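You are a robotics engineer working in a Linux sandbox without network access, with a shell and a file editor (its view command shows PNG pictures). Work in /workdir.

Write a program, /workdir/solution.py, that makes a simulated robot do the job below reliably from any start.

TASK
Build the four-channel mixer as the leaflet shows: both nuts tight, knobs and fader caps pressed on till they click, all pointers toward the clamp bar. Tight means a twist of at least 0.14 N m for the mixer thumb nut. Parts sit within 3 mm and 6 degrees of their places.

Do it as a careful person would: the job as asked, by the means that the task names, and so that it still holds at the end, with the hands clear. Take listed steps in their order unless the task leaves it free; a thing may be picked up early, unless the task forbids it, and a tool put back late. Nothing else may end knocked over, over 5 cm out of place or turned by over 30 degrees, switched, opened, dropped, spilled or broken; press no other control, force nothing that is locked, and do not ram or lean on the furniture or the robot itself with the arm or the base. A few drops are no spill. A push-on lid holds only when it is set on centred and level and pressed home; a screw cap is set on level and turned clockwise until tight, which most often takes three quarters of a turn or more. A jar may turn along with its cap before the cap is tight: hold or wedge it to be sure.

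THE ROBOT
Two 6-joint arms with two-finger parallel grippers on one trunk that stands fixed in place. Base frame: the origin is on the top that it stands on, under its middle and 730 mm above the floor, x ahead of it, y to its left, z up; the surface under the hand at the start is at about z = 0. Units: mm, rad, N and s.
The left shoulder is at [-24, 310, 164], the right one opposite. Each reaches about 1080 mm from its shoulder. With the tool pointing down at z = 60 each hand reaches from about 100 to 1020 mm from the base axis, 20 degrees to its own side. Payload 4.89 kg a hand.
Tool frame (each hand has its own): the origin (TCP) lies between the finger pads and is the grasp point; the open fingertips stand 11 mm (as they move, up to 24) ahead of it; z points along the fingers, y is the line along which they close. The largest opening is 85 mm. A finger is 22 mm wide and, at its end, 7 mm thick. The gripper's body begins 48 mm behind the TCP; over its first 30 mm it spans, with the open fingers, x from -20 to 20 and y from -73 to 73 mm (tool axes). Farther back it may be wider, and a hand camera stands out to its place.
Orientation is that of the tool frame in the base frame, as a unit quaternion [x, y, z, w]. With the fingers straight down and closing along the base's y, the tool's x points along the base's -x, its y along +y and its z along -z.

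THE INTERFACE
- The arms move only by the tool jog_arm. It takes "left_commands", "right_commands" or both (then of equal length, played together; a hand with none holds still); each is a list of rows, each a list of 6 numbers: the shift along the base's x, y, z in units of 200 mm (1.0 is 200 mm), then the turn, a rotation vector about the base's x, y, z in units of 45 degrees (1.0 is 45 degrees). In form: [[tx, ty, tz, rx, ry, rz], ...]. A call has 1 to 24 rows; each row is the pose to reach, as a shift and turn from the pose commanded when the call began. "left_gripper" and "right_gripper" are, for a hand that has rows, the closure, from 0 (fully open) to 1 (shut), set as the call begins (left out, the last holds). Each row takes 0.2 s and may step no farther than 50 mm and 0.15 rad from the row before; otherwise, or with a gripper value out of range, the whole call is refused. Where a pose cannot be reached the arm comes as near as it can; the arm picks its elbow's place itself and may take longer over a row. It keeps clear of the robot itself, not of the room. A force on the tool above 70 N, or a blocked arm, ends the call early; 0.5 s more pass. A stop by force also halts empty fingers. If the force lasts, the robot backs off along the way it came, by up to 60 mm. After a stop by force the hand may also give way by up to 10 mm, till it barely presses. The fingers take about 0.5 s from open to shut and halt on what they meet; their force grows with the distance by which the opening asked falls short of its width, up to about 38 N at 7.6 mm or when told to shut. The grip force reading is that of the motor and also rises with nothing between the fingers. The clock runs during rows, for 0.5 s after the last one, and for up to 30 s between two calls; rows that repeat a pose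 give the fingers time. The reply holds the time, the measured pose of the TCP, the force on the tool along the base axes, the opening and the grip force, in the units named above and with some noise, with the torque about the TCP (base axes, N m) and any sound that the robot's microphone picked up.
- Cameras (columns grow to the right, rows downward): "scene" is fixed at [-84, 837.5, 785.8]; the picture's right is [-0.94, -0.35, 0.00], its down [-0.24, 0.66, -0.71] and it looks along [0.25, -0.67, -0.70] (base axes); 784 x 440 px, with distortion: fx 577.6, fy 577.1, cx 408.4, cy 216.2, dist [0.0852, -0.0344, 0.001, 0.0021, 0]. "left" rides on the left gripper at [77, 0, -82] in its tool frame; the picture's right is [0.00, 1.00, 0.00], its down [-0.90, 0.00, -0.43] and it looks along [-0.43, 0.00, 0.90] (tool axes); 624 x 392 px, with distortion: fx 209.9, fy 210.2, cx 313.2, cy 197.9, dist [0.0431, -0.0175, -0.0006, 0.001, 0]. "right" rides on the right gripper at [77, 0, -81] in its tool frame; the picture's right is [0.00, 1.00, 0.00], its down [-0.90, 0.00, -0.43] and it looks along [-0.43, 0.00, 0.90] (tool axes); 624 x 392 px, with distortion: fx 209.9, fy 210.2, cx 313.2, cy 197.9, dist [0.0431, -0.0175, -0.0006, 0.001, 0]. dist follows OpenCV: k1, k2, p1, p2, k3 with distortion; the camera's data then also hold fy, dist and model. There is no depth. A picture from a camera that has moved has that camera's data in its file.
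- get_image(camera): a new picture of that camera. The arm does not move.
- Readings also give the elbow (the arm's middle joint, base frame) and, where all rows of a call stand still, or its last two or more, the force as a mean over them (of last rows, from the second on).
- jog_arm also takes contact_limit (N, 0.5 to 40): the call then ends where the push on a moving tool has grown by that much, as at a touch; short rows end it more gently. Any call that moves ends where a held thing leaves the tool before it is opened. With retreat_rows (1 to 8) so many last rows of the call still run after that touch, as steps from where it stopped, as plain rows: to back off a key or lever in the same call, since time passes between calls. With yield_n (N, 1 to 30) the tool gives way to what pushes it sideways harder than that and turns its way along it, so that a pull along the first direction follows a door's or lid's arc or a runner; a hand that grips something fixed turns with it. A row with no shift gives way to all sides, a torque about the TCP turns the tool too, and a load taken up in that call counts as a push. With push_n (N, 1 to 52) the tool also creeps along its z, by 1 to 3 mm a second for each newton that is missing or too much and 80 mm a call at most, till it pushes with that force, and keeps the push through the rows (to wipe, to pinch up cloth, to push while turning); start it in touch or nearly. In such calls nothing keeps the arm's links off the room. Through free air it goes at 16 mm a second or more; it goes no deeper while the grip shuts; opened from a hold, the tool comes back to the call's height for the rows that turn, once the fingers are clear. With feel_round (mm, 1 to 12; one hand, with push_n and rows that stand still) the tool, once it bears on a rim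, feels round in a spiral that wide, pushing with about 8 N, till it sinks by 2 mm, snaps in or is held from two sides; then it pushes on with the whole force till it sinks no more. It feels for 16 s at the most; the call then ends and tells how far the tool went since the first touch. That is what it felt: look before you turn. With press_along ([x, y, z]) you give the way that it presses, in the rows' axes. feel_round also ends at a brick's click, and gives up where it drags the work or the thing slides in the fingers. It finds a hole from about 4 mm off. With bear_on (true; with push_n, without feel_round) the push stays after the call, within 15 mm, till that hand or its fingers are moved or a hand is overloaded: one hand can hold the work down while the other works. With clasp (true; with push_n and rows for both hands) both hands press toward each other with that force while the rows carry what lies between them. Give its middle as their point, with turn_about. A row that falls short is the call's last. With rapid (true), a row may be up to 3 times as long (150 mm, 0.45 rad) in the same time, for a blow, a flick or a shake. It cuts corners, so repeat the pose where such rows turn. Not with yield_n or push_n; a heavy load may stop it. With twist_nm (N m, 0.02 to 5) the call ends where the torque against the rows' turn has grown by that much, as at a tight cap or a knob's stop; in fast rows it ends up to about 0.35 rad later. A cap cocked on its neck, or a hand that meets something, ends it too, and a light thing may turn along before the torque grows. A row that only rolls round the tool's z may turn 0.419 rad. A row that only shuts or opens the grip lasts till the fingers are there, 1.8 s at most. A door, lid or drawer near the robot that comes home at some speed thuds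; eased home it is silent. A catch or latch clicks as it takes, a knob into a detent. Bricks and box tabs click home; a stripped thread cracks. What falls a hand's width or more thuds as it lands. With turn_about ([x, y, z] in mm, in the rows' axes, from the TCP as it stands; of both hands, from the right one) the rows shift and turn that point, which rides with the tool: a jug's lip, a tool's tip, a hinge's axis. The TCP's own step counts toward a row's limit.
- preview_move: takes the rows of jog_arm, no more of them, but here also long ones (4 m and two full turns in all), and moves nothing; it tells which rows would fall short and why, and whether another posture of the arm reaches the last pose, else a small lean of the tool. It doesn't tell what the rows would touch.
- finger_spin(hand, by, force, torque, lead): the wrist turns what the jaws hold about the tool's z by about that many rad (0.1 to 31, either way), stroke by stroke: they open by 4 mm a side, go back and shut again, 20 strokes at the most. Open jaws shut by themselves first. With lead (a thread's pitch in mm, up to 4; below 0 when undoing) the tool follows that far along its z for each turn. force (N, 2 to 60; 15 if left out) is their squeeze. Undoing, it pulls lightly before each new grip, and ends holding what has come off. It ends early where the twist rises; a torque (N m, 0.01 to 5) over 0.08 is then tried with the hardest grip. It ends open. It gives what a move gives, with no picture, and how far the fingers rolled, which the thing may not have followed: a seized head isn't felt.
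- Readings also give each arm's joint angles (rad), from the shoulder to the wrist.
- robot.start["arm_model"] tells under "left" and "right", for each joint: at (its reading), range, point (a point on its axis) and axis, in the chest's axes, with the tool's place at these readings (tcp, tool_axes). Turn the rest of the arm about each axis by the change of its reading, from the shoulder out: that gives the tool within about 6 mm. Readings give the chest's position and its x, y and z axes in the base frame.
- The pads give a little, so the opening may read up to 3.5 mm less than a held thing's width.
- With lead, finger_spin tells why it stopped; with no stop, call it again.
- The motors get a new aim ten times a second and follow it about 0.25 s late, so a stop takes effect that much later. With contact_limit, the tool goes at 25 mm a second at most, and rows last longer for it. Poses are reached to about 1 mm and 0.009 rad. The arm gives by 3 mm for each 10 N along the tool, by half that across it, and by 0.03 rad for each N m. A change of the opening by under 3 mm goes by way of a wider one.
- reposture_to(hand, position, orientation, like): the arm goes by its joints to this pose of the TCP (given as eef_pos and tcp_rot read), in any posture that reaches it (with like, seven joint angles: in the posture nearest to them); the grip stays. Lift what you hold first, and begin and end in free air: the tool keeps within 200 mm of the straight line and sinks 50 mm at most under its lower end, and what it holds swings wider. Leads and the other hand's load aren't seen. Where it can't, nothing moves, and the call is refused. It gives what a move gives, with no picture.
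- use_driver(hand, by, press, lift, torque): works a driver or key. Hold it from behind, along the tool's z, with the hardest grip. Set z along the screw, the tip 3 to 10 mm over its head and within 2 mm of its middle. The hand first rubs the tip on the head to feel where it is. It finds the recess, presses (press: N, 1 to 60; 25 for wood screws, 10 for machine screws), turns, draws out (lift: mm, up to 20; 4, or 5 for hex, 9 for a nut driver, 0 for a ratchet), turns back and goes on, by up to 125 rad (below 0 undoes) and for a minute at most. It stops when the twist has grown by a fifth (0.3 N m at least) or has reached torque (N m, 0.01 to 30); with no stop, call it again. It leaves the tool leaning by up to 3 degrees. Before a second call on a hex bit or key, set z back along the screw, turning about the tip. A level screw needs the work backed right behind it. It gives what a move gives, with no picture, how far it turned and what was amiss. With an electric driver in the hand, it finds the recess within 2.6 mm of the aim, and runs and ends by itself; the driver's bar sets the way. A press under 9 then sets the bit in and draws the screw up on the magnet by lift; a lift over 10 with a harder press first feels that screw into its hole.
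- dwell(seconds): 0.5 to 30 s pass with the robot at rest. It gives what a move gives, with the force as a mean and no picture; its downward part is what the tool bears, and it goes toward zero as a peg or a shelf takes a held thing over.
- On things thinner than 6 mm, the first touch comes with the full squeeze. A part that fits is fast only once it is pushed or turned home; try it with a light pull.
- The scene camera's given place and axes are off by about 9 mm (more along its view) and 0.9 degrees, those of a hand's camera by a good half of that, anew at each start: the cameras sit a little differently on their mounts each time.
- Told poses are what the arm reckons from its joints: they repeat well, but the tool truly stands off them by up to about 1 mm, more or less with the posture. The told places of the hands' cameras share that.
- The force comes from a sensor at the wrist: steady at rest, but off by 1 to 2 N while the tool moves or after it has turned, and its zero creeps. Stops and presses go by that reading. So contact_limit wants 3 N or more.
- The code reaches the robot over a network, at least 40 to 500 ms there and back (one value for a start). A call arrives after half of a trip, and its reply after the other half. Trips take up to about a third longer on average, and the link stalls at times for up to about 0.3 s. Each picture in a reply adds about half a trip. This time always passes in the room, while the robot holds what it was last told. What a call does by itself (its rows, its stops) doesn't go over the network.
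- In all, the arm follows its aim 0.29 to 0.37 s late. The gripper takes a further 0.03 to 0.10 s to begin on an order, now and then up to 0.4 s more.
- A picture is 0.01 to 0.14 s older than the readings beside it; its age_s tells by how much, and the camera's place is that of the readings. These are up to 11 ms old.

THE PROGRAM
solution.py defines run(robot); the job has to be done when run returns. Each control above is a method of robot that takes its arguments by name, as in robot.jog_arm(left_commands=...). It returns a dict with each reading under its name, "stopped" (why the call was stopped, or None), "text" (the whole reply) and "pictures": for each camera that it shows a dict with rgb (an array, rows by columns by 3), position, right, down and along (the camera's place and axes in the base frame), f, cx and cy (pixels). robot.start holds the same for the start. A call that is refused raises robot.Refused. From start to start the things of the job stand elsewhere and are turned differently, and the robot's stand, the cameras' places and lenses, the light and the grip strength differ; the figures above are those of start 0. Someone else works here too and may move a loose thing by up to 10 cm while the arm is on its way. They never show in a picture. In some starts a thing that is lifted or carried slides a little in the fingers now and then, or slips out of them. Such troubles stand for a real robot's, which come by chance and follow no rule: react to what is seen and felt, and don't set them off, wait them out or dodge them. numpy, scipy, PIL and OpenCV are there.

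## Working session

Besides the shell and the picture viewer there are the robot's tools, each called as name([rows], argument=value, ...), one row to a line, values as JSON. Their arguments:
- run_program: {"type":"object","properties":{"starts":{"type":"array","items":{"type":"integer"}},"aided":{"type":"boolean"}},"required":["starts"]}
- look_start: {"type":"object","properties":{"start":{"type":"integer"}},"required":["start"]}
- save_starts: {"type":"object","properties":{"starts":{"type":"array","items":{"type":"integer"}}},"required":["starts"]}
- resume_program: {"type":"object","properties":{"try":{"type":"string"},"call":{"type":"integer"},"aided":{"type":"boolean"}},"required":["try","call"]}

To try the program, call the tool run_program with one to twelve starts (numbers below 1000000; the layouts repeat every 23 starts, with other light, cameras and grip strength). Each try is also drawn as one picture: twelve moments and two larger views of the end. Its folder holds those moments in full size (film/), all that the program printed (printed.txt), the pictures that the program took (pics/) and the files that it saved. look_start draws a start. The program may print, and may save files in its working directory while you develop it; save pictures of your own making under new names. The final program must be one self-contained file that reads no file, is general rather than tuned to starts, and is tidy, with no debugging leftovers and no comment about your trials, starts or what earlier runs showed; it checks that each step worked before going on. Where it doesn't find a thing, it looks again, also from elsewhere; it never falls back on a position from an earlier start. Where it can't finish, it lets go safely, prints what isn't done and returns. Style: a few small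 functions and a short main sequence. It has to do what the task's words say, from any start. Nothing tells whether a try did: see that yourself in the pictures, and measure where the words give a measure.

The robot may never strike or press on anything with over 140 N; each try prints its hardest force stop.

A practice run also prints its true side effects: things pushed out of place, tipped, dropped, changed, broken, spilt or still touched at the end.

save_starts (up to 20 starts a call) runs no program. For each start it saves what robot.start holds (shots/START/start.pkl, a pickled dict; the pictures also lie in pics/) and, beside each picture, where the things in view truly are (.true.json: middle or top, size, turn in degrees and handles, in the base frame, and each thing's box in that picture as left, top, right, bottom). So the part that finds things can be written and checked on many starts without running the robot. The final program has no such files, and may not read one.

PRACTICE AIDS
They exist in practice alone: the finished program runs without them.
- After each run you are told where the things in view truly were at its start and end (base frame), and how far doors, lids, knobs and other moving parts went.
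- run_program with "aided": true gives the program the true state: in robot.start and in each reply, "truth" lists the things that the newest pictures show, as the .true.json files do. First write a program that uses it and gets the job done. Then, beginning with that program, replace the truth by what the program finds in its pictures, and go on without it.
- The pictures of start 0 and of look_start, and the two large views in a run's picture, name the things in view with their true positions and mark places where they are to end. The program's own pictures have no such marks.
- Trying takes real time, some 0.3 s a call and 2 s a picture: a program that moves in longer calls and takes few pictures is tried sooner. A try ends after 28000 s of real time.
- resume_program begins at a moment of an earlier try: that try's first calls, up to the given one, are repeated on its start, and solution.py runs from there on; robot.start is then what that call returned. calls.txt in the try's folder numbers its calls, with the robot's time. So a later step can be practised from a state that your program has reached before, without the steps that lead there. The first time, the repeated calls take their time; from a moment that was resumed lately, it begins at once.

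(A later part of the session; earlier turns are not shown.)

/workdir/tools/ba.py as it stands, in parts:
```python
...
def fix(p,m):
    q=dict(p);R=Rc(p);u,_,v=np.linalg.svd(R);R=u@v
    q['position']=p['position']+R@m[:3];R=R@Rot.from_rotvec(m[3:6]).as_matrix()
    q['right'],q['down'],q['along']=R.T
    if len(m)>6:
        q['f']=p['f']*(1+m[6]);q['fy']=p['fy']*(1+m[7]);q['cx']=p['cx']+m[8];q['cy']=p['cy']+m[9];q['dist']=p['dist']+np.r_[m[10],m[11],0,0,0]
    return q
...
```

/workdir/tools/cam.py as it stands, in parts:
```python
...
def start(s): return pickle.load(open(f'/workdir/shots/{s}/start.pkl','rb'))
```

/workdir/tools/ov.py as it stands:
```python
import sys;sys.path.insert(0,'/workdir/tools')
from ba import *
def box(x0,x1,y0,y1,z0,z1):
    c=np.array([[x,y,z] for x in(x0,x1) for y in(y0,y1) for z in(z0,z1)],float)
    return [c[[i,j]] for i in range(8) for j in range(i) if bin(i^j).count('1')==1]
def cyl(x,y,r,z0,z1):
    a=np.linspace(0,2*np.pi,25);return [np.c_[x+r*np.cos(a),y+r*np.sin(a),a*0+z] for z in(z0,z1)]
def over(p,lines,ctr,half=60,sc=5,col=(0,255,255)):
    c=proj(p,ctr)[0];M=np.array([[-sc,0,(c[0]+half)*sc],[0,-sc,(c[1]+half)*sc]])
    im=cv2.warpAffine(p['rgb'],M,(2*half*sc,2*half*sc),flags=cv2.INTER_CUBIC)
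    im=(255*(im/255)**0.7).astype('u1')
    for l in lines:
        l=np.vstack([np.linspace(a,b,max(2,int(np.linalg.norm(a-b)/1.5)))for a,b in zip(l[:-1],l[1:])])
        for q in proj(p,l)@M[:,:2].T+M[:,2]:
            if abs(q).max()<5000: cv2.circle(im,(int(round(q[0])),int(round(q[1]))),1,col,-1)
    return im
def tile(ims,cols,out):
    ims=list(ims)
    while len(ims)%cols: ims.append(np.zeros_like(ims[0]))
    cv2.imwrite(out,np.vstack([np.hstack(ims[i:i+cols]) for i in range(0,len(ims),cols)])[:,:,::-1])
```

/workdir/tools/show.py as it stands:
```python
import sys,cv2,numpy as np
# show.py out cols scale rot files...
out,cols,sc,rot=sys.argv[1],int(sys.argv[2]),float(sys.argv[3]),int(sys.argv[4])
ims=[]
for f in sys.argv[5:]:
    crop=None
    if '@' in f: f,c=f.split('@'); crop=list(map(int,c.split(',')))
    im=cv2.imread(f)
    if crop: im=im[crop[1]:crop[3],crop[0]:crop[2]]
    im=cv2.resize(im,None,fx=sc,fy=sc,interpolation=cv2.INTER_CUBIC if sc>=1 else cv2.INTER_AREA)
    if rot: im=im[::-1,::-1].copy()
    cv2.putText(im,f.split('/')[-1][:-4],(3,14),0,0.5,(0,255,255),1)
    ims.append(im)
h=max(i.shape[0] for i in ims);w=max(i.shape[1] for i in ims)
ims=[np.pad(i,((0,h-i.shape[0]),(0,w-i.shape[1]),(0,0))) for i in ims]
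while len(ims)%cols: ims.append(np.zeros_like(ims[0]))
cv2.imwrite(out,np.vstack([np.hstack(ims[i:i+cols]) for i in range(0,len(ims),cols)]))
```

```bash
cd /workdir; D=$(ls -d runs/* | tail -1); echo $D; head -c -2000 $D/printed.txt
```

```text
runs/011_start0
   truth [('clamp bar', [353.0, 33.0, 59.0], -90.0, 0)]
{'name': 'mixer thumb nut', 'centre': [317.0, -359.0, 16.0], 'size': [22.0, 22.0, 14.0], 'yaw': -100.0, 'tilt': 0, 'foot_top_z': [9.0, 23.0]}
nut shut 162.6 [ 317.8 -359.4   35.6] [-0.1 -0.2  0.1] F [-2.7  4.8  0.9] T [-0.74, -0.42, -0.05] g 21.6 37.4 []
nut on 171.8 [352.9 -64.6  95. ] [-1.000e-01  1.000e-01  1.502e+02] F [-0.1  0.1 -0.2] T [-0.03, -0.07, 0.02] g 21.6 37.9 ["stopped in row 1 (right hand): the force on the tool changed by as much as was asked; the commanded pose now lies on the row's line, as far along as the tool got"]
push 173.2 [352.9 -64.6  95. ] [-1.000e-01  2.000e-01  1.502e+02] F [-1.5 -0.9  4.9] T [-0.05, -0.04, 0.02] g 21.6 38.4 []
first 176.8 [352.8 -64.8  94.6] [-1.000e-01 -1.000e-01 -1.254e+02] F [-7.  14.5  4.8] T [-2.18, -0.87, -0.09] g 21.1 37.8 []
shut 182.5 [353.1 -64.9  93.9] [1.000e-01 1.000e-01 1.499e+02] F [0.2 0.9 0.1] T [-0.06, -0.01, -0.02] g 21.6 6.7 []
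turn 185.8 [353.  -65.   93.2] [   0.    0. -125.] F [-6.6 14.2  1.9] T [-2.09, -0.9, -0.11] g 21.1 5.7 []
   truth [('mixer thumb nut', [353.0, -65.0, 75.0], -140.0, 0)]
shut 191.8 [353. -65.  93.] [1.0e-01 0.0e+00 1.5e+02] F [-0.5 -0.8  0.8] T [0.06, 0.0, -0.01] g 21.6 7.6 []
turn 195.0 [353.2 -65.1  92.2] [ 1.000e-01  1.000e-01 -1.251e+02] F [-6.9 14.4  1.3] T [-2.11, -0.96, -0.12] g 21.1 7.2 []
shut 200.6 [353.1 -65.1  92.7] [ 1.000e-01 -1.000e-01  1.499e+02] F [-0.2  0.   0.1] T [-0.04, 0.04, 0.0] g 21.6 8.4 []
turn 203.8 [353.1 -65.2  91.8] [-1.000e-01  1.000e-01 -1.252e+02] F [-6.8 14.5  1.6] T [-2.14, -0.94, -0.12] g 21.1 7.8 []
shut 209.5 [352.8 -65.   91.8] [  0.2  -0.2 150. ] F [-0.6 -0.3  0.6] T [0.05, -0.04, 0.0] g 21.6 8.1 []
turn 212.7 [352.8 -65.   91.1] [   0.2   -0.2 -125.3] F [-6.9 14.8  2.2] T [-2.13, -0.91, -0.13] g 21.1 6.8 []
   truth [('mixer thumb nut', [352.0, -65.0, 73.0], 130.0, 0)]
shut 218.8 [352.5 -65.1  91.3] [  0.2  -0.2 149.7] F [-1.6 -1.3  0.7] T [-0.05, 0.03, -0.02] g 21.6 7.7 []
turn 222.0 [352.5 -65.3  90.4] [   0.     0.3 -125.1] F [-6.4 14.4  1.3] T [-2.1, -0.9, -0.12] g 21.1 7.4 []
shut 227.7 [352.5 -65.4  90.4] [ 4.000e-01 -1.000e-01  1.498e+02] F [-1.5 -1.3 -0.1] T [-0.08, 0.05, -0.01] g 21.6 8.4 []
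turn 230.8 [352.5 -65.2  89.6] [ 1.000e-01 -1.000e-01 -1.254e+02] F [-9.4 12.3  2.4] T [-2.07, -0.74, -0.08] g 21.1 7.6 []
shut 236.5 [352.8 -65.5  89.9] [1.000e-01 0.000e+00 1.501e+02] F [-0.1 -2.6  0.6] T [-0.01, 0.08, -0.01] g 21.6 7.5 []
turn 239.8 [352.4 -65.4  89.4] [-1.000e-01  1.000e-01 -1.252e+02] F [-6.3 14.3  1.6] T [-2.07, -0.91, -0.11] g 21.1 7.6 []
   truth [('mixer thumb nut', [352.0, -65.0, 71.0], 42.0, 0)]
shut 245.8 [352.6 -65.5  89.9] [ 1.000e-01 -2.000e-01  1.497e+02] F [-0.9 -2.4  0.8] T [-0.01, 0.04, -0.02] g 21.6 7.7 []
turn 249.4 [352.5 -65.2  89.1] [  -0.    -0.3 -125. ] F [-6.7 14.4  1.2] T [-2.04, -0.87, -0.15] g 21.6 7.6 []
shut 255.2 [352.5 -65.5  88.9] [ 0.0e+00 -1.0e-01  1.5e+02] F [-1.8 -1.9  0.7] T [-0.02, -0.02, -0.01] g 21.6 8.4 []
turn 258.9 [352.6 -65.2  88.8] [ 1.000e-01  1.000e-01 -1.254e+02] F [-6.3 13.9  1.8] T [-2.1, -0.84, -0.13] g 21.6 7.8 []
spin 279.3 [352.4 -65.2  88.5] [-0.1  0.1 98.6] F [-0.6  1.4  0.3] T [-0.21, -0.1, -0.02] g 31.9 0.1 ['fingers rolled: 0.262', 'strokes: 2', 'stopped: the twist at the wrist rose to the torque asked for']
   truth [('mixer thumb nut', [352.0, -65.0, 71.0], 22.0, 0)]
spin 291.1 [351.9 -65.6  88.6] [ 0.   0.2 92.3] F [-0.6  1.7  0.5] T [-0.27, -0.09, -0.02] g 31.9 0.0 ['fingers rolled: 0.017', 'strokes: 2', 'stopped: the twist at the wrist rose to the torque asked for']
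   truth [('mixer thumb nut', [351.0, -66.0, 71.0], 18.0, 0)]
   truth [('red channel strip', [294.0, 88.0, 46.0], -91.0, 0), ('yellow channel strip', [293.0, 50.0, 46.0], -91.0, 0), ('green channel strip', [292.0, 12.0, 46.0], -91.0, 0), ('blue channel strip', [291.0, -26.0, 46.0], -91.0, 0)]
{'name': 'yellow mixer knob', 'centre': [312.0, -195.0, 18.0], 'size': [16.0, 16.0, 17.0], 'yaw': 121.0, 'tilt': 0, 'foot_top_z': [9.0, 26.
```

```bash
cd /workdir; cat > /tmp/o3.py <<'E'
import sys;sys.path.insert(0,'/workdir/tools')
from ov import *
np.set_printoptions(precision=1,suppress=True,linewidth=200)
m=np.load('/tmp/m6.npy')
P=[fix(l[2]['pictures']['left'],m) for l in pickle.load(open('/workdir/runs/004_start0/log.pkl','rb'))]
def g(u,v,c=0,r=0,sc=1.6*1988/1996): return (623.5-(u/sc-624*c),391.5-(v/sc-392*r))
print('leaflet foot',onz(P[6],[g(245,516),g(693,517)],0),onz(P[8],[g(428,847,0,1)],0))
print('wall foot',onz(P[6],[g(800,435),g(205,430),g(20,615)],0),onz(P[8],[g(550,730,0,1),g(900,737,0,1)],0))
print('leaf top',tri([(P[6],g(731,189)),(P[0],g(1007,112,0,0,2.6))]),tri([(P[6],g(199,184)),(P[7],g(1231,221,1,0))]),tri([(P[6],g(693,517)),(P[0],g(972,950,0,0,2.6))]))
print('board',onz(P[8],[g(53,1066,0,1),g(55,851,0,1),g(901,855,0,1),g(900,1072,0,1)],9))
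print('table left',onz(P[7],[g(1100,400,1,0),g(1102,600,1,0)],0))
print('post foot',onz(P[10],[g(150,1670,0,2)],0),onz(P[11],[g(1805,1615,1,2)],0),onz(P[8],[g(510,1213,0,1)],0))
print('post top',tri([(P[10],g(80,1636,0,2)),(P[11],g(1881,1622,1,2))]))
print('base',onz(P[8],[g(150,1200,0,1),g(867,1205,0,1)],0))
E
python3 /tmp/o3.py; python3 tools/show.py view/a.png 2 1.25 0 shots/10/pics/000_scene.png shots/16/pics/000_scene.png shots/3/pics/000_right.png shots/6/pics/000_right.png shots/8/pics/000_right.png shots/9/pics/000_left.png
```

```text
leaflet foot [[405.  507.    0. ]
 [408.9  73.    0. ]] [[403.9  83.4   0. ]]
wall foot [[ 518.8 -117.8    0. ]
 [ 515.7  632.5    0. ]
 [ 316.6  630.2    0. ]] [[ 519.6  -36.5    0. ]
 [ 514.4 -379.9    0. ]]
leaf top [473.   82.1 296.7] [308.3 321.7 297.4] [392.1  87.   23.1]
board [[ 191.3  430.9    9. ]
 [ 393.7  432.3    9. ]
 [ 396.  -368.1    9. ]
 [ 191.4 -366.7    9. ]]
table left [[228.4 629.9   0. ]
 [ 35.1 628.    0. ]]
post foot [[46. 11.  0.]] [[ 42.8 -21.6   0. ]] [[49.4 -0.3  0. ]]
post top [105.9  14.2 108.2]
base [[  60.7  345.6    0. ]
 [  59.1 -346.5    0. ]]
```

View /workdir/view/a.png

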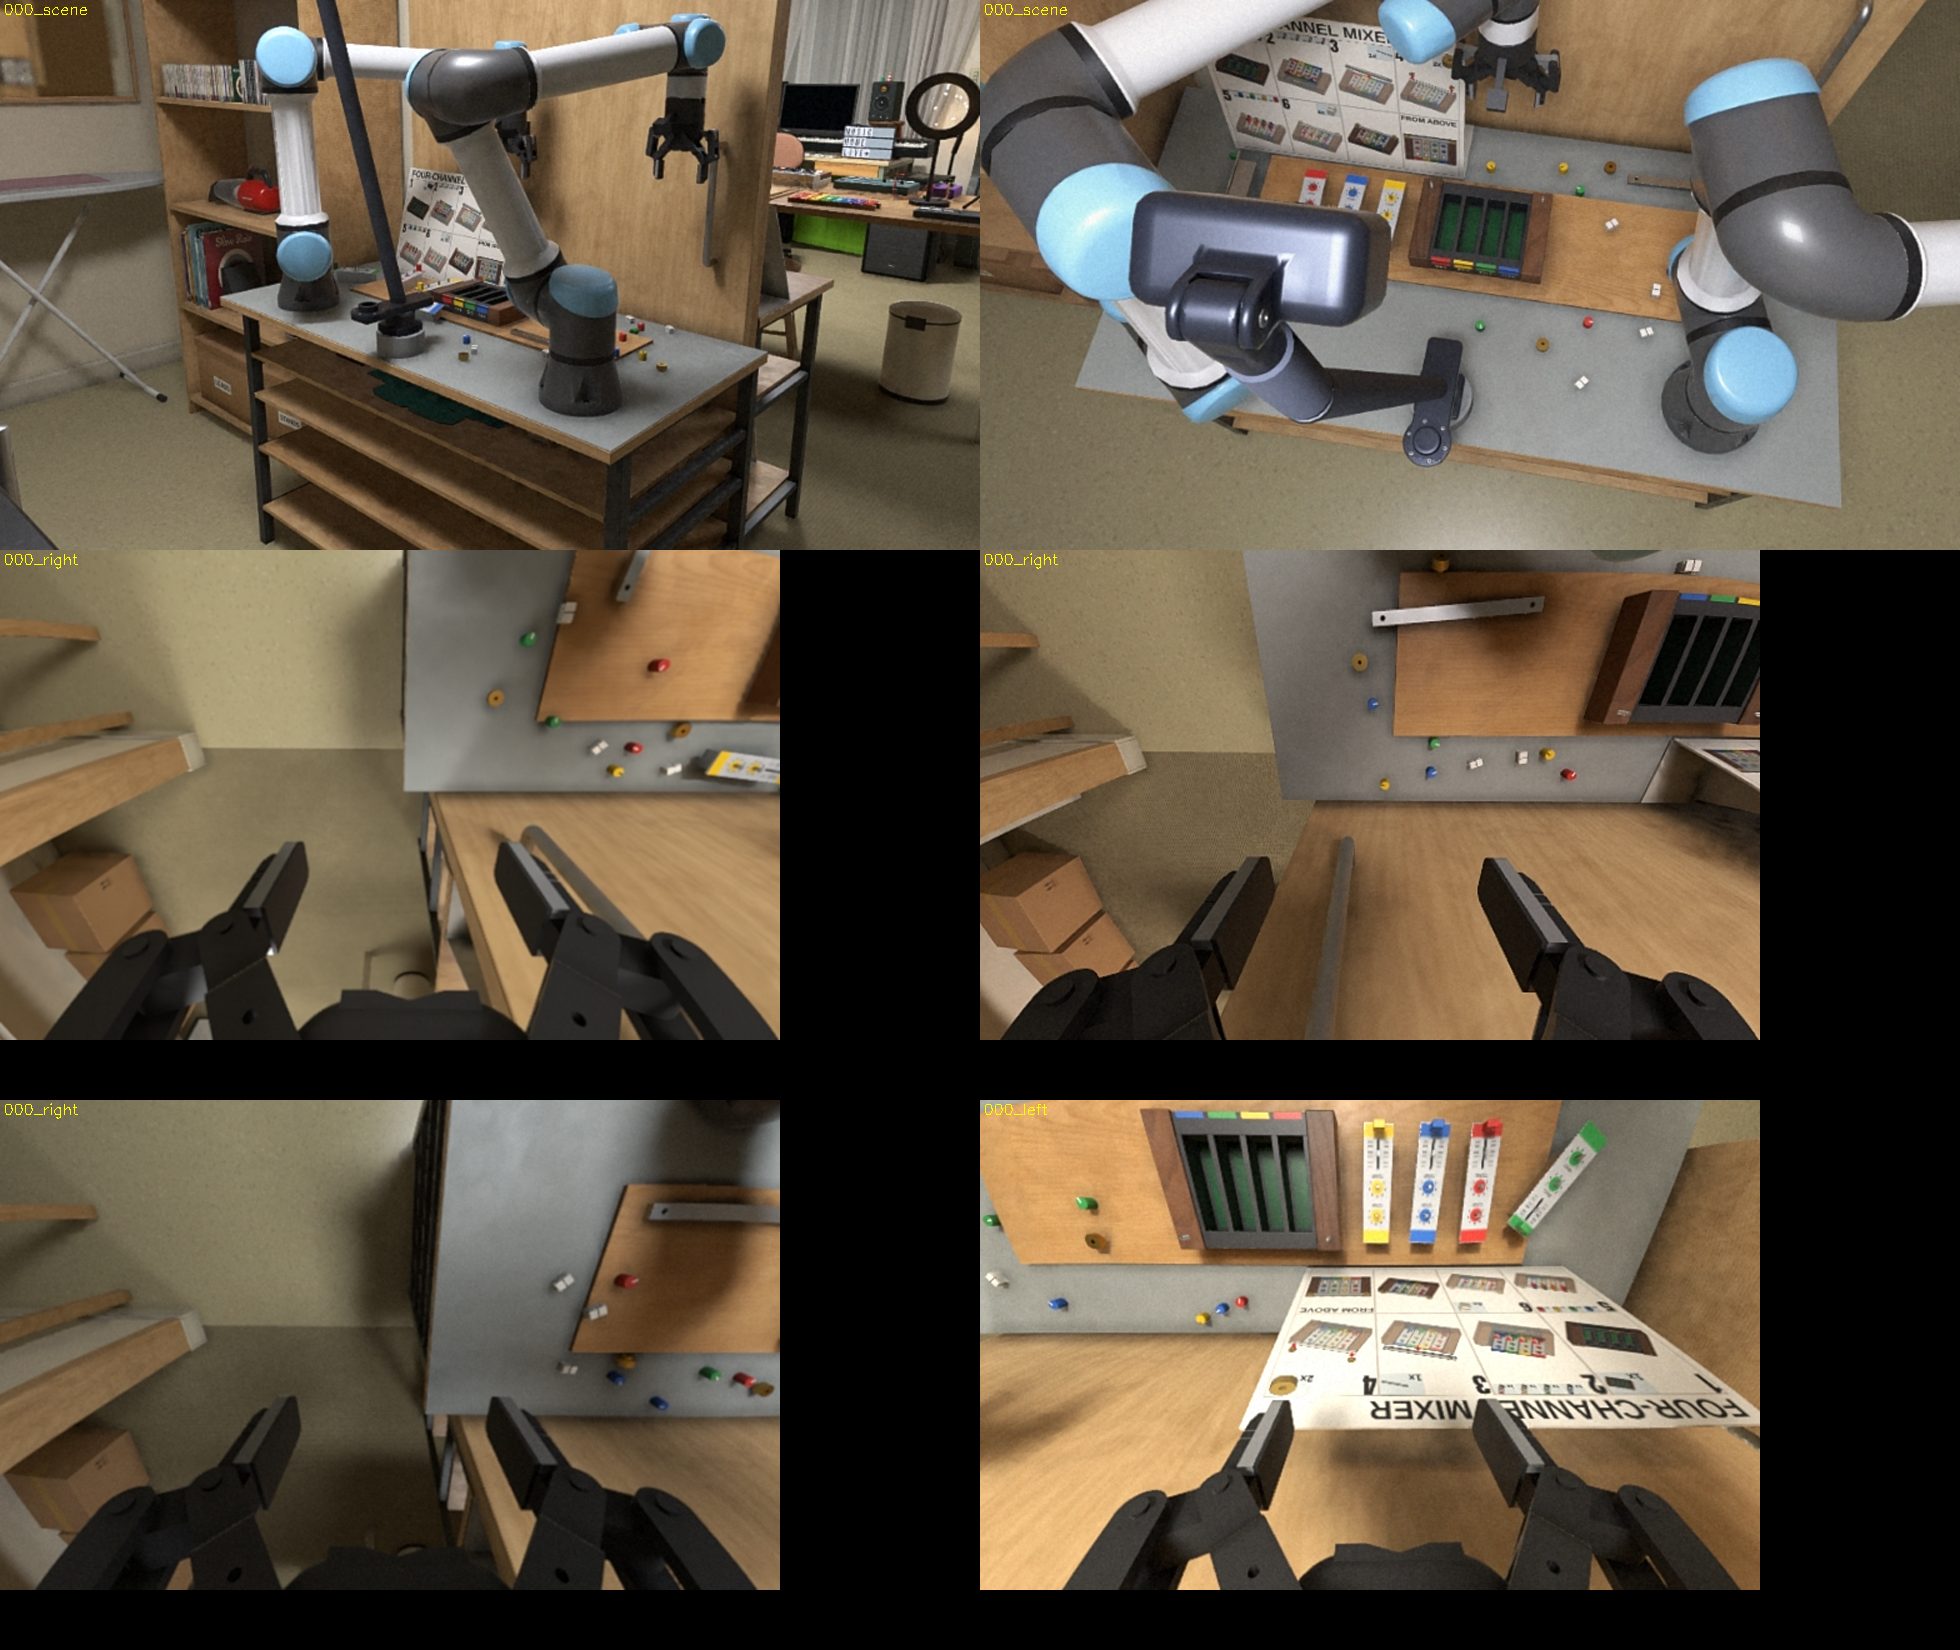

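```bash
cd /workdir && ls && ls runs dev tools && cat dev/base.py dev/ex.py && cat tools/cam.py tools/ba.py tools/truth.py
```

```text
dev
pics
runs
shots
solution.py
start0
tools
view
dev:
base.py
e1.py
e2.py
e3.py
e4.py
e5.py
e6.py
e7.py
ex.py

runs:
002_start1
004_start0
005_start0
006_start0
007_start0
008_start0
009_start0
010_start0
011_start0

tools:
ba.py
cam.py
mont.py
ov.py
show.py
sl.py
truth.py
import pickle, time
import numpy as np, cv2
from scipy.spatial.transform import Rotation as Rot

DOWN = Rot.from_quat([0, 1, 0, 0])
def down(yaw=0.0, lean=0.0, side=0.0):
    return Rot.from_euler('z', yaw, degrees=True) * Rot.from_euler('y', -lean, degrees=True) * Rot.from_euler('x', side, degrees=True) * DOWN
LOG = []
class Arm:
    def __init__(s, robot, side):
        s.robot, s.side = robot, side
        s.take(robot.start); s.sync()
    def take(s, r):
        s.r = r
        s.pos = np.array(r[s.side + '_eef_pos']); s.rot = Rot.from_quat(r[s.side + '_tcp_rot'])
        s.force = np.array(r[s.side + '_force']); s.gap = r[s.side + '_finger_gap']
        return r
    def sync(s):
        s.p, s.R = s.pos.copy(), s.rot
    def rows(s, p, R, step=45, turn=0.14):
        d = np.array(p, float) - s.p; w = (R * s.R.inv()).as_rotvec()
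        n = int(max(1, np.ceil(np.linalg.norm(d) / step), np.ceil(np.linalg.norm(w) / turn)))
        return [list(map(float, np.r_[d / 200, w / (np.pi / 4)] * (i + 1) / n)) for i in range(n)]
    def move(s, p=None, R=None, grip=None, step=45, hold=0, **kw):
        p = s.p if p is None else np.array(p, float); R = s.R if R is None else R
        while True:
            rows = s.rows(p, R, step); last = len(rows) + hold <= 24
            rows = rows + [rows[-1]] * hold if last else rows[:min(24, len(rows) - 1)]
            a = {s.side + '_commands': rows, **kw}
            if grip is not None: a[s.side + '_gripper'] = float(np.clip(1 - grip / 85, 0, 1))
            r = s.take(s.robot.jog_arm(**a))
            e = np.array(rows[-1]); s.p = s.p + e[:3] * 200; s.R = Rot.from_rotvec(e[3:] * np.pi / 4) * s.R
            if np.linalg.norm(s.p - s.pos) > 15 and not kw: print('SHORT', p, s.pos, [l for l in r['text'].split('\n') if not l.startswith(('left_','right_','chest','clock'))]); s.sync(); return r
            if r['stopped'] or 'push_n' in kw or 'yield_n' in kw: s.sync()
            if last or r['stopped']: return r
    def look(s, tag=''):
        r = s.robot.get_image(camera=s.side)
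        LOG.append((tag, s.side, r, {k: v for k, v in s.r.items() if k != 'pictures'}))
        return r['pictures'][s.side]
def dump(name='log.pkl'):
    pickle.dump(LOG, open(name, 'wb'))
def extra(r): return [l[:230] for l in r['text'].split('\n') if not l.startswith(('left_','right_','chest','clock','head')) and 'joints allow' not in l]
def rep(A,tag):
    print(tag, A.r['clock'], A.pos, np.round((A.rot*DOWN.inv()).as_euler('xyz',degrees=True),1), 'F',A.force, 'T',A.r[A.side+'_torque'], 'g',A.gap, A.r[A.side+'_grasp_force'], extra(A.r))
import numpy as np,cv2,json,pickle
def K(p): return np.array([[p['f'],0,p['cx']],[0,p.get('fy',p['f']),p['cy']],[0,0,1.]])
def Rc(p): return np.array([p['right'],p['down'],p['along']],float).T
def ray(p,uv):
    n=cv2.undistortPointsIter(np.array(uv,float).reshape(-1,1,2),K(p),np.array(p['dist'],float),None,None,(3,50,1e-9)).reshape(-1,2)
    d=np.c_[n,np.ones(len(n))]@Rc(p).T
    return d/np.linalg.norm(d,axis=1)[:,None]
def onz(p,uv,z):
    d=ray(p,uv);o=np.array(p['position'],float)
    return o+d*((z-o[2])/d[:,2])[:,None]
def proj(p,X):
    X=(np.array(X,float).reshape(-1,3)-p['position'])@Rc(p)
    return cv2.projectPoints(X,np.zeros(3),np.zeros(3),K(p),np.array(p['dist'],float))[0].reshape(-1,2)
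def tri(obs):
    A=np.zeros((3,3));b=np.zeros(3)
    for p,uv in obs:
        d=ray(p,uv)[0];M=np.eye(3)-np.outer(d,d);A+=M;b+=M@np.array(p['position'])
    return np.linalg.solve(A,b)
def start(s): return pickle.load(open(f'/workdir/shots/{s}/start.pkl','rb'))
import sys;sys.path.insert(0,'/workdir/tools')
from cam import *
from scipy.optimize import least_squares
from scipy.spatial.transform import Rotation as Rot
def fix(p,m):
    q=dict(p);R=Rc(p);u,_,v=np.linalg.svd(R);R=u@v
    q['position']=p['position']+R@m[:3];R=R@Rot.from_rotvec(m[3:6]).as_matrix()
    q['right'],q['down'],q['along']=R.T
    if len(m)>6:
        q['f']=p['f']*(1+m[6]);q['fy']=p['fy']*(1+m[7]);q['cx']=p['cx']+m[8];q['cy']=p['cy']+m[9];q['dist']=p['dist']+np.r_[m[10],m[11],0,0,0]
    return q
def ortho(p,z,x0,x1,y0,y1,s):
    xs=np.arange(x1,x0,-s);ys=np.arange(y1,y0,-s)
    Y,X=np.meshgrid(ys,xs);P=np.stack([X,Y,np.full_like(X,z)],-1)
    c=(P-p['position'])@Rc(p);a=c[...,0]/c[...,2];b=c[...,1]/c[...,2];r=a*a+b*b;k=p['dist'];g=1+k[0]*r+k[1]*r*r
    u=p['f']*(a*g+2*k[2]*a*b+k[3]*(r+2*a*a))+p['cx'];v=p['fy']*(b*g+k[2]*(r+2*b*b)+2*k[3]*a*b)+p['cy']
    u[(c[...,2]<1)|(r>3.2)]=-10
    return cv2.remap(p['rgb'],u.astype('f'),v.astype('f'),cv2.INTER_CUBIC),u,v
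def matches(P,z,box,s=0.7):
    O=[]
    for p in P:
        im,u,v=ortho(p,z,*box,s);g=cv2.cvtColor(im,cv2.COLOR_RGB2GRAY)
        ok=((u>8)&(u<616)&(v>8)&(v<228)).astype('u1')
        O.append((g,ok,u,v))
    M=[]
    for i in range(len(P)):
        c=cv2.goodFeaturesToTrack(O[i][0],200,0.03,6,mask=cv2.erode(O[i][1],np.ones((15,15))))
        if c is None: continue
        for j in range(i+1,len(P)):
            for x,y in c.reshape(-1,2).astype(int):
                h,w=7,25
                if min(x,y)<h+w or x+h+w>=O[i][0].shape[1] or y+h+w>=O[i][0].shape[0] or not O[j][1][y,x]: continue
                r=cv2.matchTemplate(O[j][0][y-h-w:y+h+w+1,x-h-w:x+h+w+1],O[i][0][y-h:y+h+1,x-h:x+h+1],cv2.TM_CCOEFF_NORMED)
                _,mx,_,(a,b)=cv2.minMaxLoc(r)
                if mx<0.93 or min(a,b)==0 or max(a,b)==2*w: continue
                A=np.array([[dx*dx,dy*dy,dx*dy,dx,dy,1] for dy in(-1,0,1) for dx in(-1,0,1)]);q=np.linalg.lstsq(A,r[b-1:b+2,a-1:a+2].ravel(),rcond=None)[0]
                d=np.linalg.solve([[2*q[0],q[2]],[q[2],2*q[1]]],-q[3:5])
                if abs(d).max()>1: continue
                xx,yy=x+a-w+d[0],y+b-w+d[1]
                if not O[j][1][int(yy),int(xx)]: continue
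                uv=[cv2.getRectSubPix(O[j][k].astype('f'),(1,1),(float(xx),float(yy)))[0,0] for k in(2,3)]
                M.append((i,j,O[i][2][y,x],O[i][3][y,x],*uv))
    return np.array(M)
def resid(m,P,M):
    Q=[fix(p,m) for p in P];d1=np.zeros((len(M),3));d2=d1.copy();o1=d1.copy();o2=d1.copy()
    for k,q in enumerate(Q):
        a=M[:,0]==k;b=M[:,1]==k
        if a.any(): d1[a]=ray(q,M[a,2:4]);o1[a]=q['position']
        if b.any(): d2[b]=ray(q,M[b,4:6]);o2[b]=q['position']
    n=np.cross(d1,d2);return ((o2-o1)*n).sum(1)/np.linalg.norm(n,axis=1)
if __name__=='__main__':
    LOG=pickle.load(open('/workdir/runs/005_start0/log.pkl','rb'))
    P=[l[2]['pictures']['left'] for l in LOG if l[0]=='L']
    M=matches(P,41,(180,400,-140,380));print(len(M));pickle.dump(M,open('/tmp/M.pkl','wb'))
    np.set_printoptions(precision=4,suppress=True)
    for n in(6,12):
        m=np.zeros(n)
        for f in(2,0.3): m=least_squares(resid,m,args=(P,M),loss='cauchy',f_scale=f,x_scale='jac').x
        r=resid(m,P,M);print(m,np.percentile(abs(r),[25,50,75,90]))
        np.save(f'/tmp/m{n}.npy',m)
import json,glob
def truth(s):
    T={}
    for f in glob.glob(f'/workdir/shots/{s}/pics/*.true.json'):
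        for t in json.load(open(f))['things']:
            T[(t['name'],tuple(t.get('centre',t.get('top',[]))))]=t
    return [T[k] for k in sorted(T)]
if __name__=='__main__':
    for s in range(23):
        T={}
        for k in (s,s+23):
            for t in truth(k): T[(t['name'],tuple(t['centre']))]=t
        print('START',s,len(T))
        print('   '+'; '.join(f"{t['name'].replace(' mixer','').replace(' channel','').replace('mixer thumb ','')} {t['centre'][0]:.0f},{t['centre'][1]:.0f},{t['centre'][2]:.0f} y{t['yaw']:.0f}"+(f" T{t['tilt']}" if t['tilt'] else '') for k,t in sorted(T.items())))
```

```bash
cd /workdir && cat tools/show.py tools/sl.py tools/ov.py; cat dev/e7.py; python3 -c "
import pickle
s=pickle.load(open('shots/0/start.pkl','rb'))
for k,v in s.items():
    if k!='pictures': print(k, v)
"
```

```text
import sys,cv2,numpy as np
# show.py out cols scale rot files...
out,cols,sc,rot=sys.argv[1],int(sys.argv[2]),float(sys.argv[3]),int(sys.argv[4])
ims=[]
for f in sys.argv[5:]:
    crop=None
    if '@' in f: f,c=f.split('@'); crop=list(map(int,c.split(',')))
    im=cv2.imread(f)
    if crop: im=im[crop[1]:crop[3],crop[0]:crop[2]]
    im=cv2.resize(im,None,fx=sc,fy=sc,interpolation=cv2.INTER_CUBIC if sc>=1 else cv2.INTER_AREA)
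    if rot: im=im[::-1,::-1].copy()
    cv2.putText(im,f.split('/')[-1][:-4],(3,14),0,0.5,(0,255,255),1)
    ims.append(im)
h=max(i.shape[0] for i in ims);w=max(i.shape[1] for i in ims)
ims=[np.pad(i,((0,h-i.shape[0]),(0,w-i.shape[1]),(0,0))) for i in ims]
while len(ims)%cols: ims.append(np.zeros_like(ims[0]))
cv2.imwrite(out,np.vstack([np.hstack(ims[i:i+cols]) for i in range(0,len(ims),cols)]))
import sys,pickle,cv2,numpy as np,re
# sl.py run cols scale pattern [crop]
import glob
d=glob.glob(f'/workdir/runs/{int(sys.argv[1]):03d}_*')[0] if sys.argv[1].isdigit() else sys.argv[1]
LOG=pickle.load(open(d+'/log.pkl','rb'));cols=int(sys.argv[2]);sc=float(sys.argv[3]);ims=[]
for i,l in enumerate(LOG):
    t=f'{i} {l[0]}'
    if not re.search(sys.argv[4],t): continue
    im=l[2]['pictures'][l[1]]['rgb'][::-1,::-1,::-1]
    if len(sys.argv)>5: c=list(map(int,sys.argv[5].split(',')));im=im[c[1]:c[3],c[0]:c[2]]
    im=cv2.resize(im,None,fx=sc,fy=sc,interpolation=cv2.INTER_CUBIC if sc>=1 else cv2.INTER_AREA);cv2.putText(im,t,(3,14),0,0.5,(0,255,255),1);ims.append(im)
while len(ims)%cols: ims.append(np.zeros_like(ims[0]))
cv2.imwrite('/workdir/view/a.png',np.vstack([np.hstack(ims[i:i+cols]) for i in range(0,len(ims),cols)]))
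import sys;sys.path.insert(0,'/workdir/tools')
from ba import *
def box(x0,x1,y0,y1,z0,z1):
    c=np.array([[x,y,z] for x in(x0,x1) for y in(y0,y1) for z in(z0,z1)],float)
    return [c[[i,j]] for i in range(8) for j in range(i) if bin(i^j).count('1')==1]
def cyl(x,y,r,z0,z1):
    a=np.linspace(0,2*np.pi,25);return [np.c_[x+r*np.cos(a),y+r*np.sin(a),a*0+z] for z in(z0,z1)]
def over(p,lines,ctr,half=60,sc=5,col=(0,255,255)):
    c=proj(p,ctr)[0];M=np.array([[-sc,0,(c[0]+half)*sc],[0,-sc,(c[1]+half)*sc]])
    im=cv2.warpAffine(p['rgb'],M,(2*half*sc,2*half*sc),flags=cv2.INTER_CUBIC)
    im=(255*(im/255)**0.7).astype('u1')
    for l in lines:
        l=np.vstack([np.linspace(a,b,max(2,int(np.linalg.norm(a-b)/1.5)))for a,b in zip(l[:-1],l[1:])])
        for q in proj(p,l)@M[:,:2].T+M[:,2]:
            if abs(q).max()<5000: cv2.circle(im,(int(round(q[0])),int(round(q[1]))),1,col,-1)
    return im
def tile(ims,cols,out):
    ims=list(ims)
    while len(ims)%cols: ims.append(np.zeros_like(ims[0]))
    cv2.imwrite(out,np.vstack([np.hstack(ims[i:i+cols]) for i in range(0,len(ims),cols)])[:,:,::-1])
def tr(A,n):
    print('   truth',[(t['name'],t['centre'],t['yaw'],t['tilt']) for t in LOG[-1][2]['truth'] if n in t['name'] and abs(t['centre'][1]-31)<120 and t['centre'][2]>30])
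def pick(A,g,O,gap,name,up=60):
    g=np.array(g,float)
    A.move([g[0],g[1],A.p[2]],O,grip=gap); A.move(g+[0,0,35],hold=1); A.look(name+' hover'); e=A.p-A.pos
    A.move(g+e*[1,1,0],hold=1)
    A.move(grip=0); rep(A,name+' shut')
    A.move(A.p+[0,0,up]); A.look(name+' held')

def roll(A,ang,dz=0,step=0.41,**kw):
    n=int(np.ceil(abs(ang)/step))
    rows=[[0,0,dz/200*(i+1)/n,0,0,ang*(i+1)/n/(np.pi/4)] for i in range(n)]
    r=A.take(A.robot.jog_arm(right_commands=rows,**kw))
    if r['stopped'] or 'push_n' in kw: A.sync()
    else: A.p=A.p+[0,0,dz]; A.R=Rot.from_rotvec([0,0,ang])*A.R
    return r
def run(robot):
    L, R = Arm(robot, 'left'), Arm(robot, 'right')
    CY=31.3
    for k in range(3):
        R.move([330,-250,150],down(0),grip=40); R.look('find'); tr(R,'bar')
        b=[t for t in LOG[-1][2]['truth'] if 'nut' in t['name'] and t['centre'][0]>100][0]; print(b)
        pick(R,np.array(b['centre'])+[0,0,20],down(0),40,'nut',90)
        t=np.array([352.5,CY-96.5,71+3+24])
        R.move(t+[0,0,25],down(150))
        if R.gap>10: break
    R.move(t+[0,0,8],hold=2); e=R.p-R.pos
    R.move(t+[0,0,-10],contact_limit=4); rep(R,'nut on')
    R.move(hold=2,push_n=6); rep(R,'push')
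    try:
        roll(R,-4.8,push_n=4); rep(R,'first')
        for k in range(9):
            R.move(grip=31); roll(R,4.8); R.move(grip=19); rep(R,'shut')
            r=roll(R,-4.8,-0.6,twist_nm=0.15); rep(R,'turn')
            if k%3==0 or r['stopped']: R.look('turn'); tr(R,'nut')
            if r['stopped']: break
    except robot.Refused as e: print(e)
    for k in range(2):
        r=R.take(robot.finger_spin(hand='right',by=4,force=20,torque=0.22,lead=0.8)); R.sync(); rep(R,'spin'); R.look('spin'); tr(R,'nut')
    R.move(R.p+[0,0,40]); tr(R,'strip')
    for name,xy,sy,dyaw,err in (('yellow mixer knob',312,19,20,0),('green mixer knob',406,-19,0,2.5)):
        S=[t for t in LOG[-1][2]['truth'] if name.split()[0]+' channel' in t['name']][0]
        R.move([330,-250,130],down(0),grip=35); R.look('find')
        b=min([t for t in LOG[-1][2]['truth'] if name in t['name']],key=lambda t:abs(t['centre'][0]-xy)); print(b)
        y0=float(np.clip((b['yaw']+90+180)%360-180,-60,60))
        pick(R,np.array(b['centre'])+[0,0,22],down(y0),35,'knob',95)
        t=np.array([S['centre'][0]+32.3+err,S['centre'][1]-0.5,54+7+24])
        R.move(t+[0,0,40],down(y0+(S['yaw']-b['yaw']+dyaw+180)%360-180)); R.move(t+[0,0,14],hold=3); R.look('knob over'); tr(R,'knob')
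        R.move(t+[0,0,-3],contact_limit=4); rep(R,'knob on'); R.look('knob on'); tr(R,'knob')
        if R.pos[2]>t[2]+7: R.move(hold=2,push_n=10,feel_round=3); rep(R,'feel')
        R.move(hold=5,push_n=15); rep(R,'push'); R.look('knob pushed'); tr(R,'knob')
        if dyaw: roll(R,-np.radians(dyaw),step=0.05,push_n=12); rep(R,'turned')
        R.move(grip=24); R.move(R.p+[0,0,45],hold=1); R.look('knob after'); tr(R,'knob')
    dump()
stopped None
text clock: 0.0
left_eef_pos: [388.5, 0.0, 269.6]
left_tcp_rot: [0.0, 1.0, 0.0, 0.001]
left_force: [0.0, 0.0, 0.0]
left_torque: [0.0, 0.0, 0.0]
left_finger_gap: 85.1
left_grasp_force: 0.1
left_joint angles: [0.653, 0.073, 0.0, 1.693, 1.768, 1.571, 0.653]
left_elbow: [81.0, 394.9, 587.9]
right_eef_pos: [414.2, -379.1, 281.1]
right_tcp_rot: [0.002, 1.0, 0.0, 0.002]
right_force: [0.0, 0.0, 0.0]
right_torque: [0.0, 0.0, 0.0]
right_finger_gap: 85.1
right_grasp_force: 0.1
right_joint angles: [-0.272, -0.389, 0.0, 2.047, 1.662, 1.569, -0.269]
right_elbow: [-92.9, -370.0, 556.8]
chest position: [0.0, -0.1, 163.8]
chest axes: [[1.0, 0.0, 0.0], [0.0, 1.0, 0.0], [0.0, 0.0, 1.0]]
clock 0.0
left_eef_pos [388.5, 0.0, 269.6]
left_tcp_rot [0.0, 1.0, 0.0, 0.001]
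left_force [0.0, 0.0, 0.0]
left_torque [0.0, 0.0, 0.0]
left_finger_gap 85.1
left_grasp_force 0.1
left_joint angles [0.653, 0.073, 0.0, 1.693, 1.768, 1.571, 0.653]
left_elbow [81.0, 394.9, 587.9]
right_eef_pos [414.2, -379.1, 281.1]
right_tcp_rot [0.002, 1.0, 0.0, 0.002]
right_force [0.0, 0.0, 0.0]
right_torque [0.0, 0.0, 0.0]
right_finger_gap 85.1
right_grasp_force 0.1
right_joint angles [-0.272, -0.389, 0.0, 2.047, 1.662, 1.569, -0.269]
right_elbow [-92.9, -370.0, 556.8]
chest position [0.0, -0.1, 163.8]
chest axes [[1.0, 0.0, 0.0], [0.0, 1.0, 0.0], [0.0, 0.0, 1.0]]
arm_model {'left': {'at': [0.65328, 0.074, 0.0, 1.69262, 1.76784, 1.57097, 0.65293], 'range': [[-2.96706, 2.96706], [-1.65806, 1.95477], [0.0, 0.0], [0.03491, 2.86234], [-1.15192, 4.76475], [-2.96706, 2.96706], [-3.05433, 3.05433]], 'point': [[60.0, 420.0, 0.0], [-23.9, 310.4, 0.0], [-23.9, 310.4, 0.0], [80.7, 395.3, 423.9], [386.1, 161.7, 347.6], [308.9, 60.8, 347.6], [388.4, 0.0, 247.7]], 'axis': [[0.0, 0.0, -1.0], [0.6077, 0.7941, 0.0], [0.0, 0.0, 0.0], [0.6077, 0.7941, 0.0], [-0.6077, -0.7941, 0.0], [0.7941, -0.6077, 0.0013], [-0.0011, 0.0007, 1.0]], 'slides': [False, False, False, False, False, False, False], 'tcp': [388.6, -0.1, 105.7], 'tool_axes': [[-1.0, 0.0003, -0.0011], [0.0003, 1.0, -0.0007], [0.0011, -0.0007, -1.0]]}, 'right': {'at': [-0.27157, -0.38886, 0.0, 2.04762, 1.66155, 1.5694, -0.26843], 'range': [[-2.96706, 2.96706], [-1.65806, 1.95477], [0.0, 0.0], [0.03491, 2.86234], [-1.15192, 4.76475], [-2.96706, 2.96706], [-3.05433, 3.05433]], 'point': [[60.0, -420.0, 0.0], [97.0, -287.1, 0.0], [97.0, -287.1, 0.0], [-93.4, -370.0, 393.3], [282.8, -474.8, 358.9], [316.9, -352.4, 358.9], [413.5, -379.2, 259.2]], 'axis': [[0.0, 0.0, 1.0], [0.2682, 0.9634, 0.0], [0.0, 0.0, 0.0], [0.2682, 0.9634, 0.0],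 [-0.2682, -0.9634, 0.0], [-0.9634, 0.2682, -0.0028], [0.0031, 0.0007, -1.0]], 'slides': [False, False, False, False, False, False, False], 'tcp': [414.0, -379.1, 117.1], 'tool_axes': [[-1.0, 0.003, -0.0031], [0.003, 1.0, 0.0007], [0.0031, 0.0007, -1.0]]}}
```

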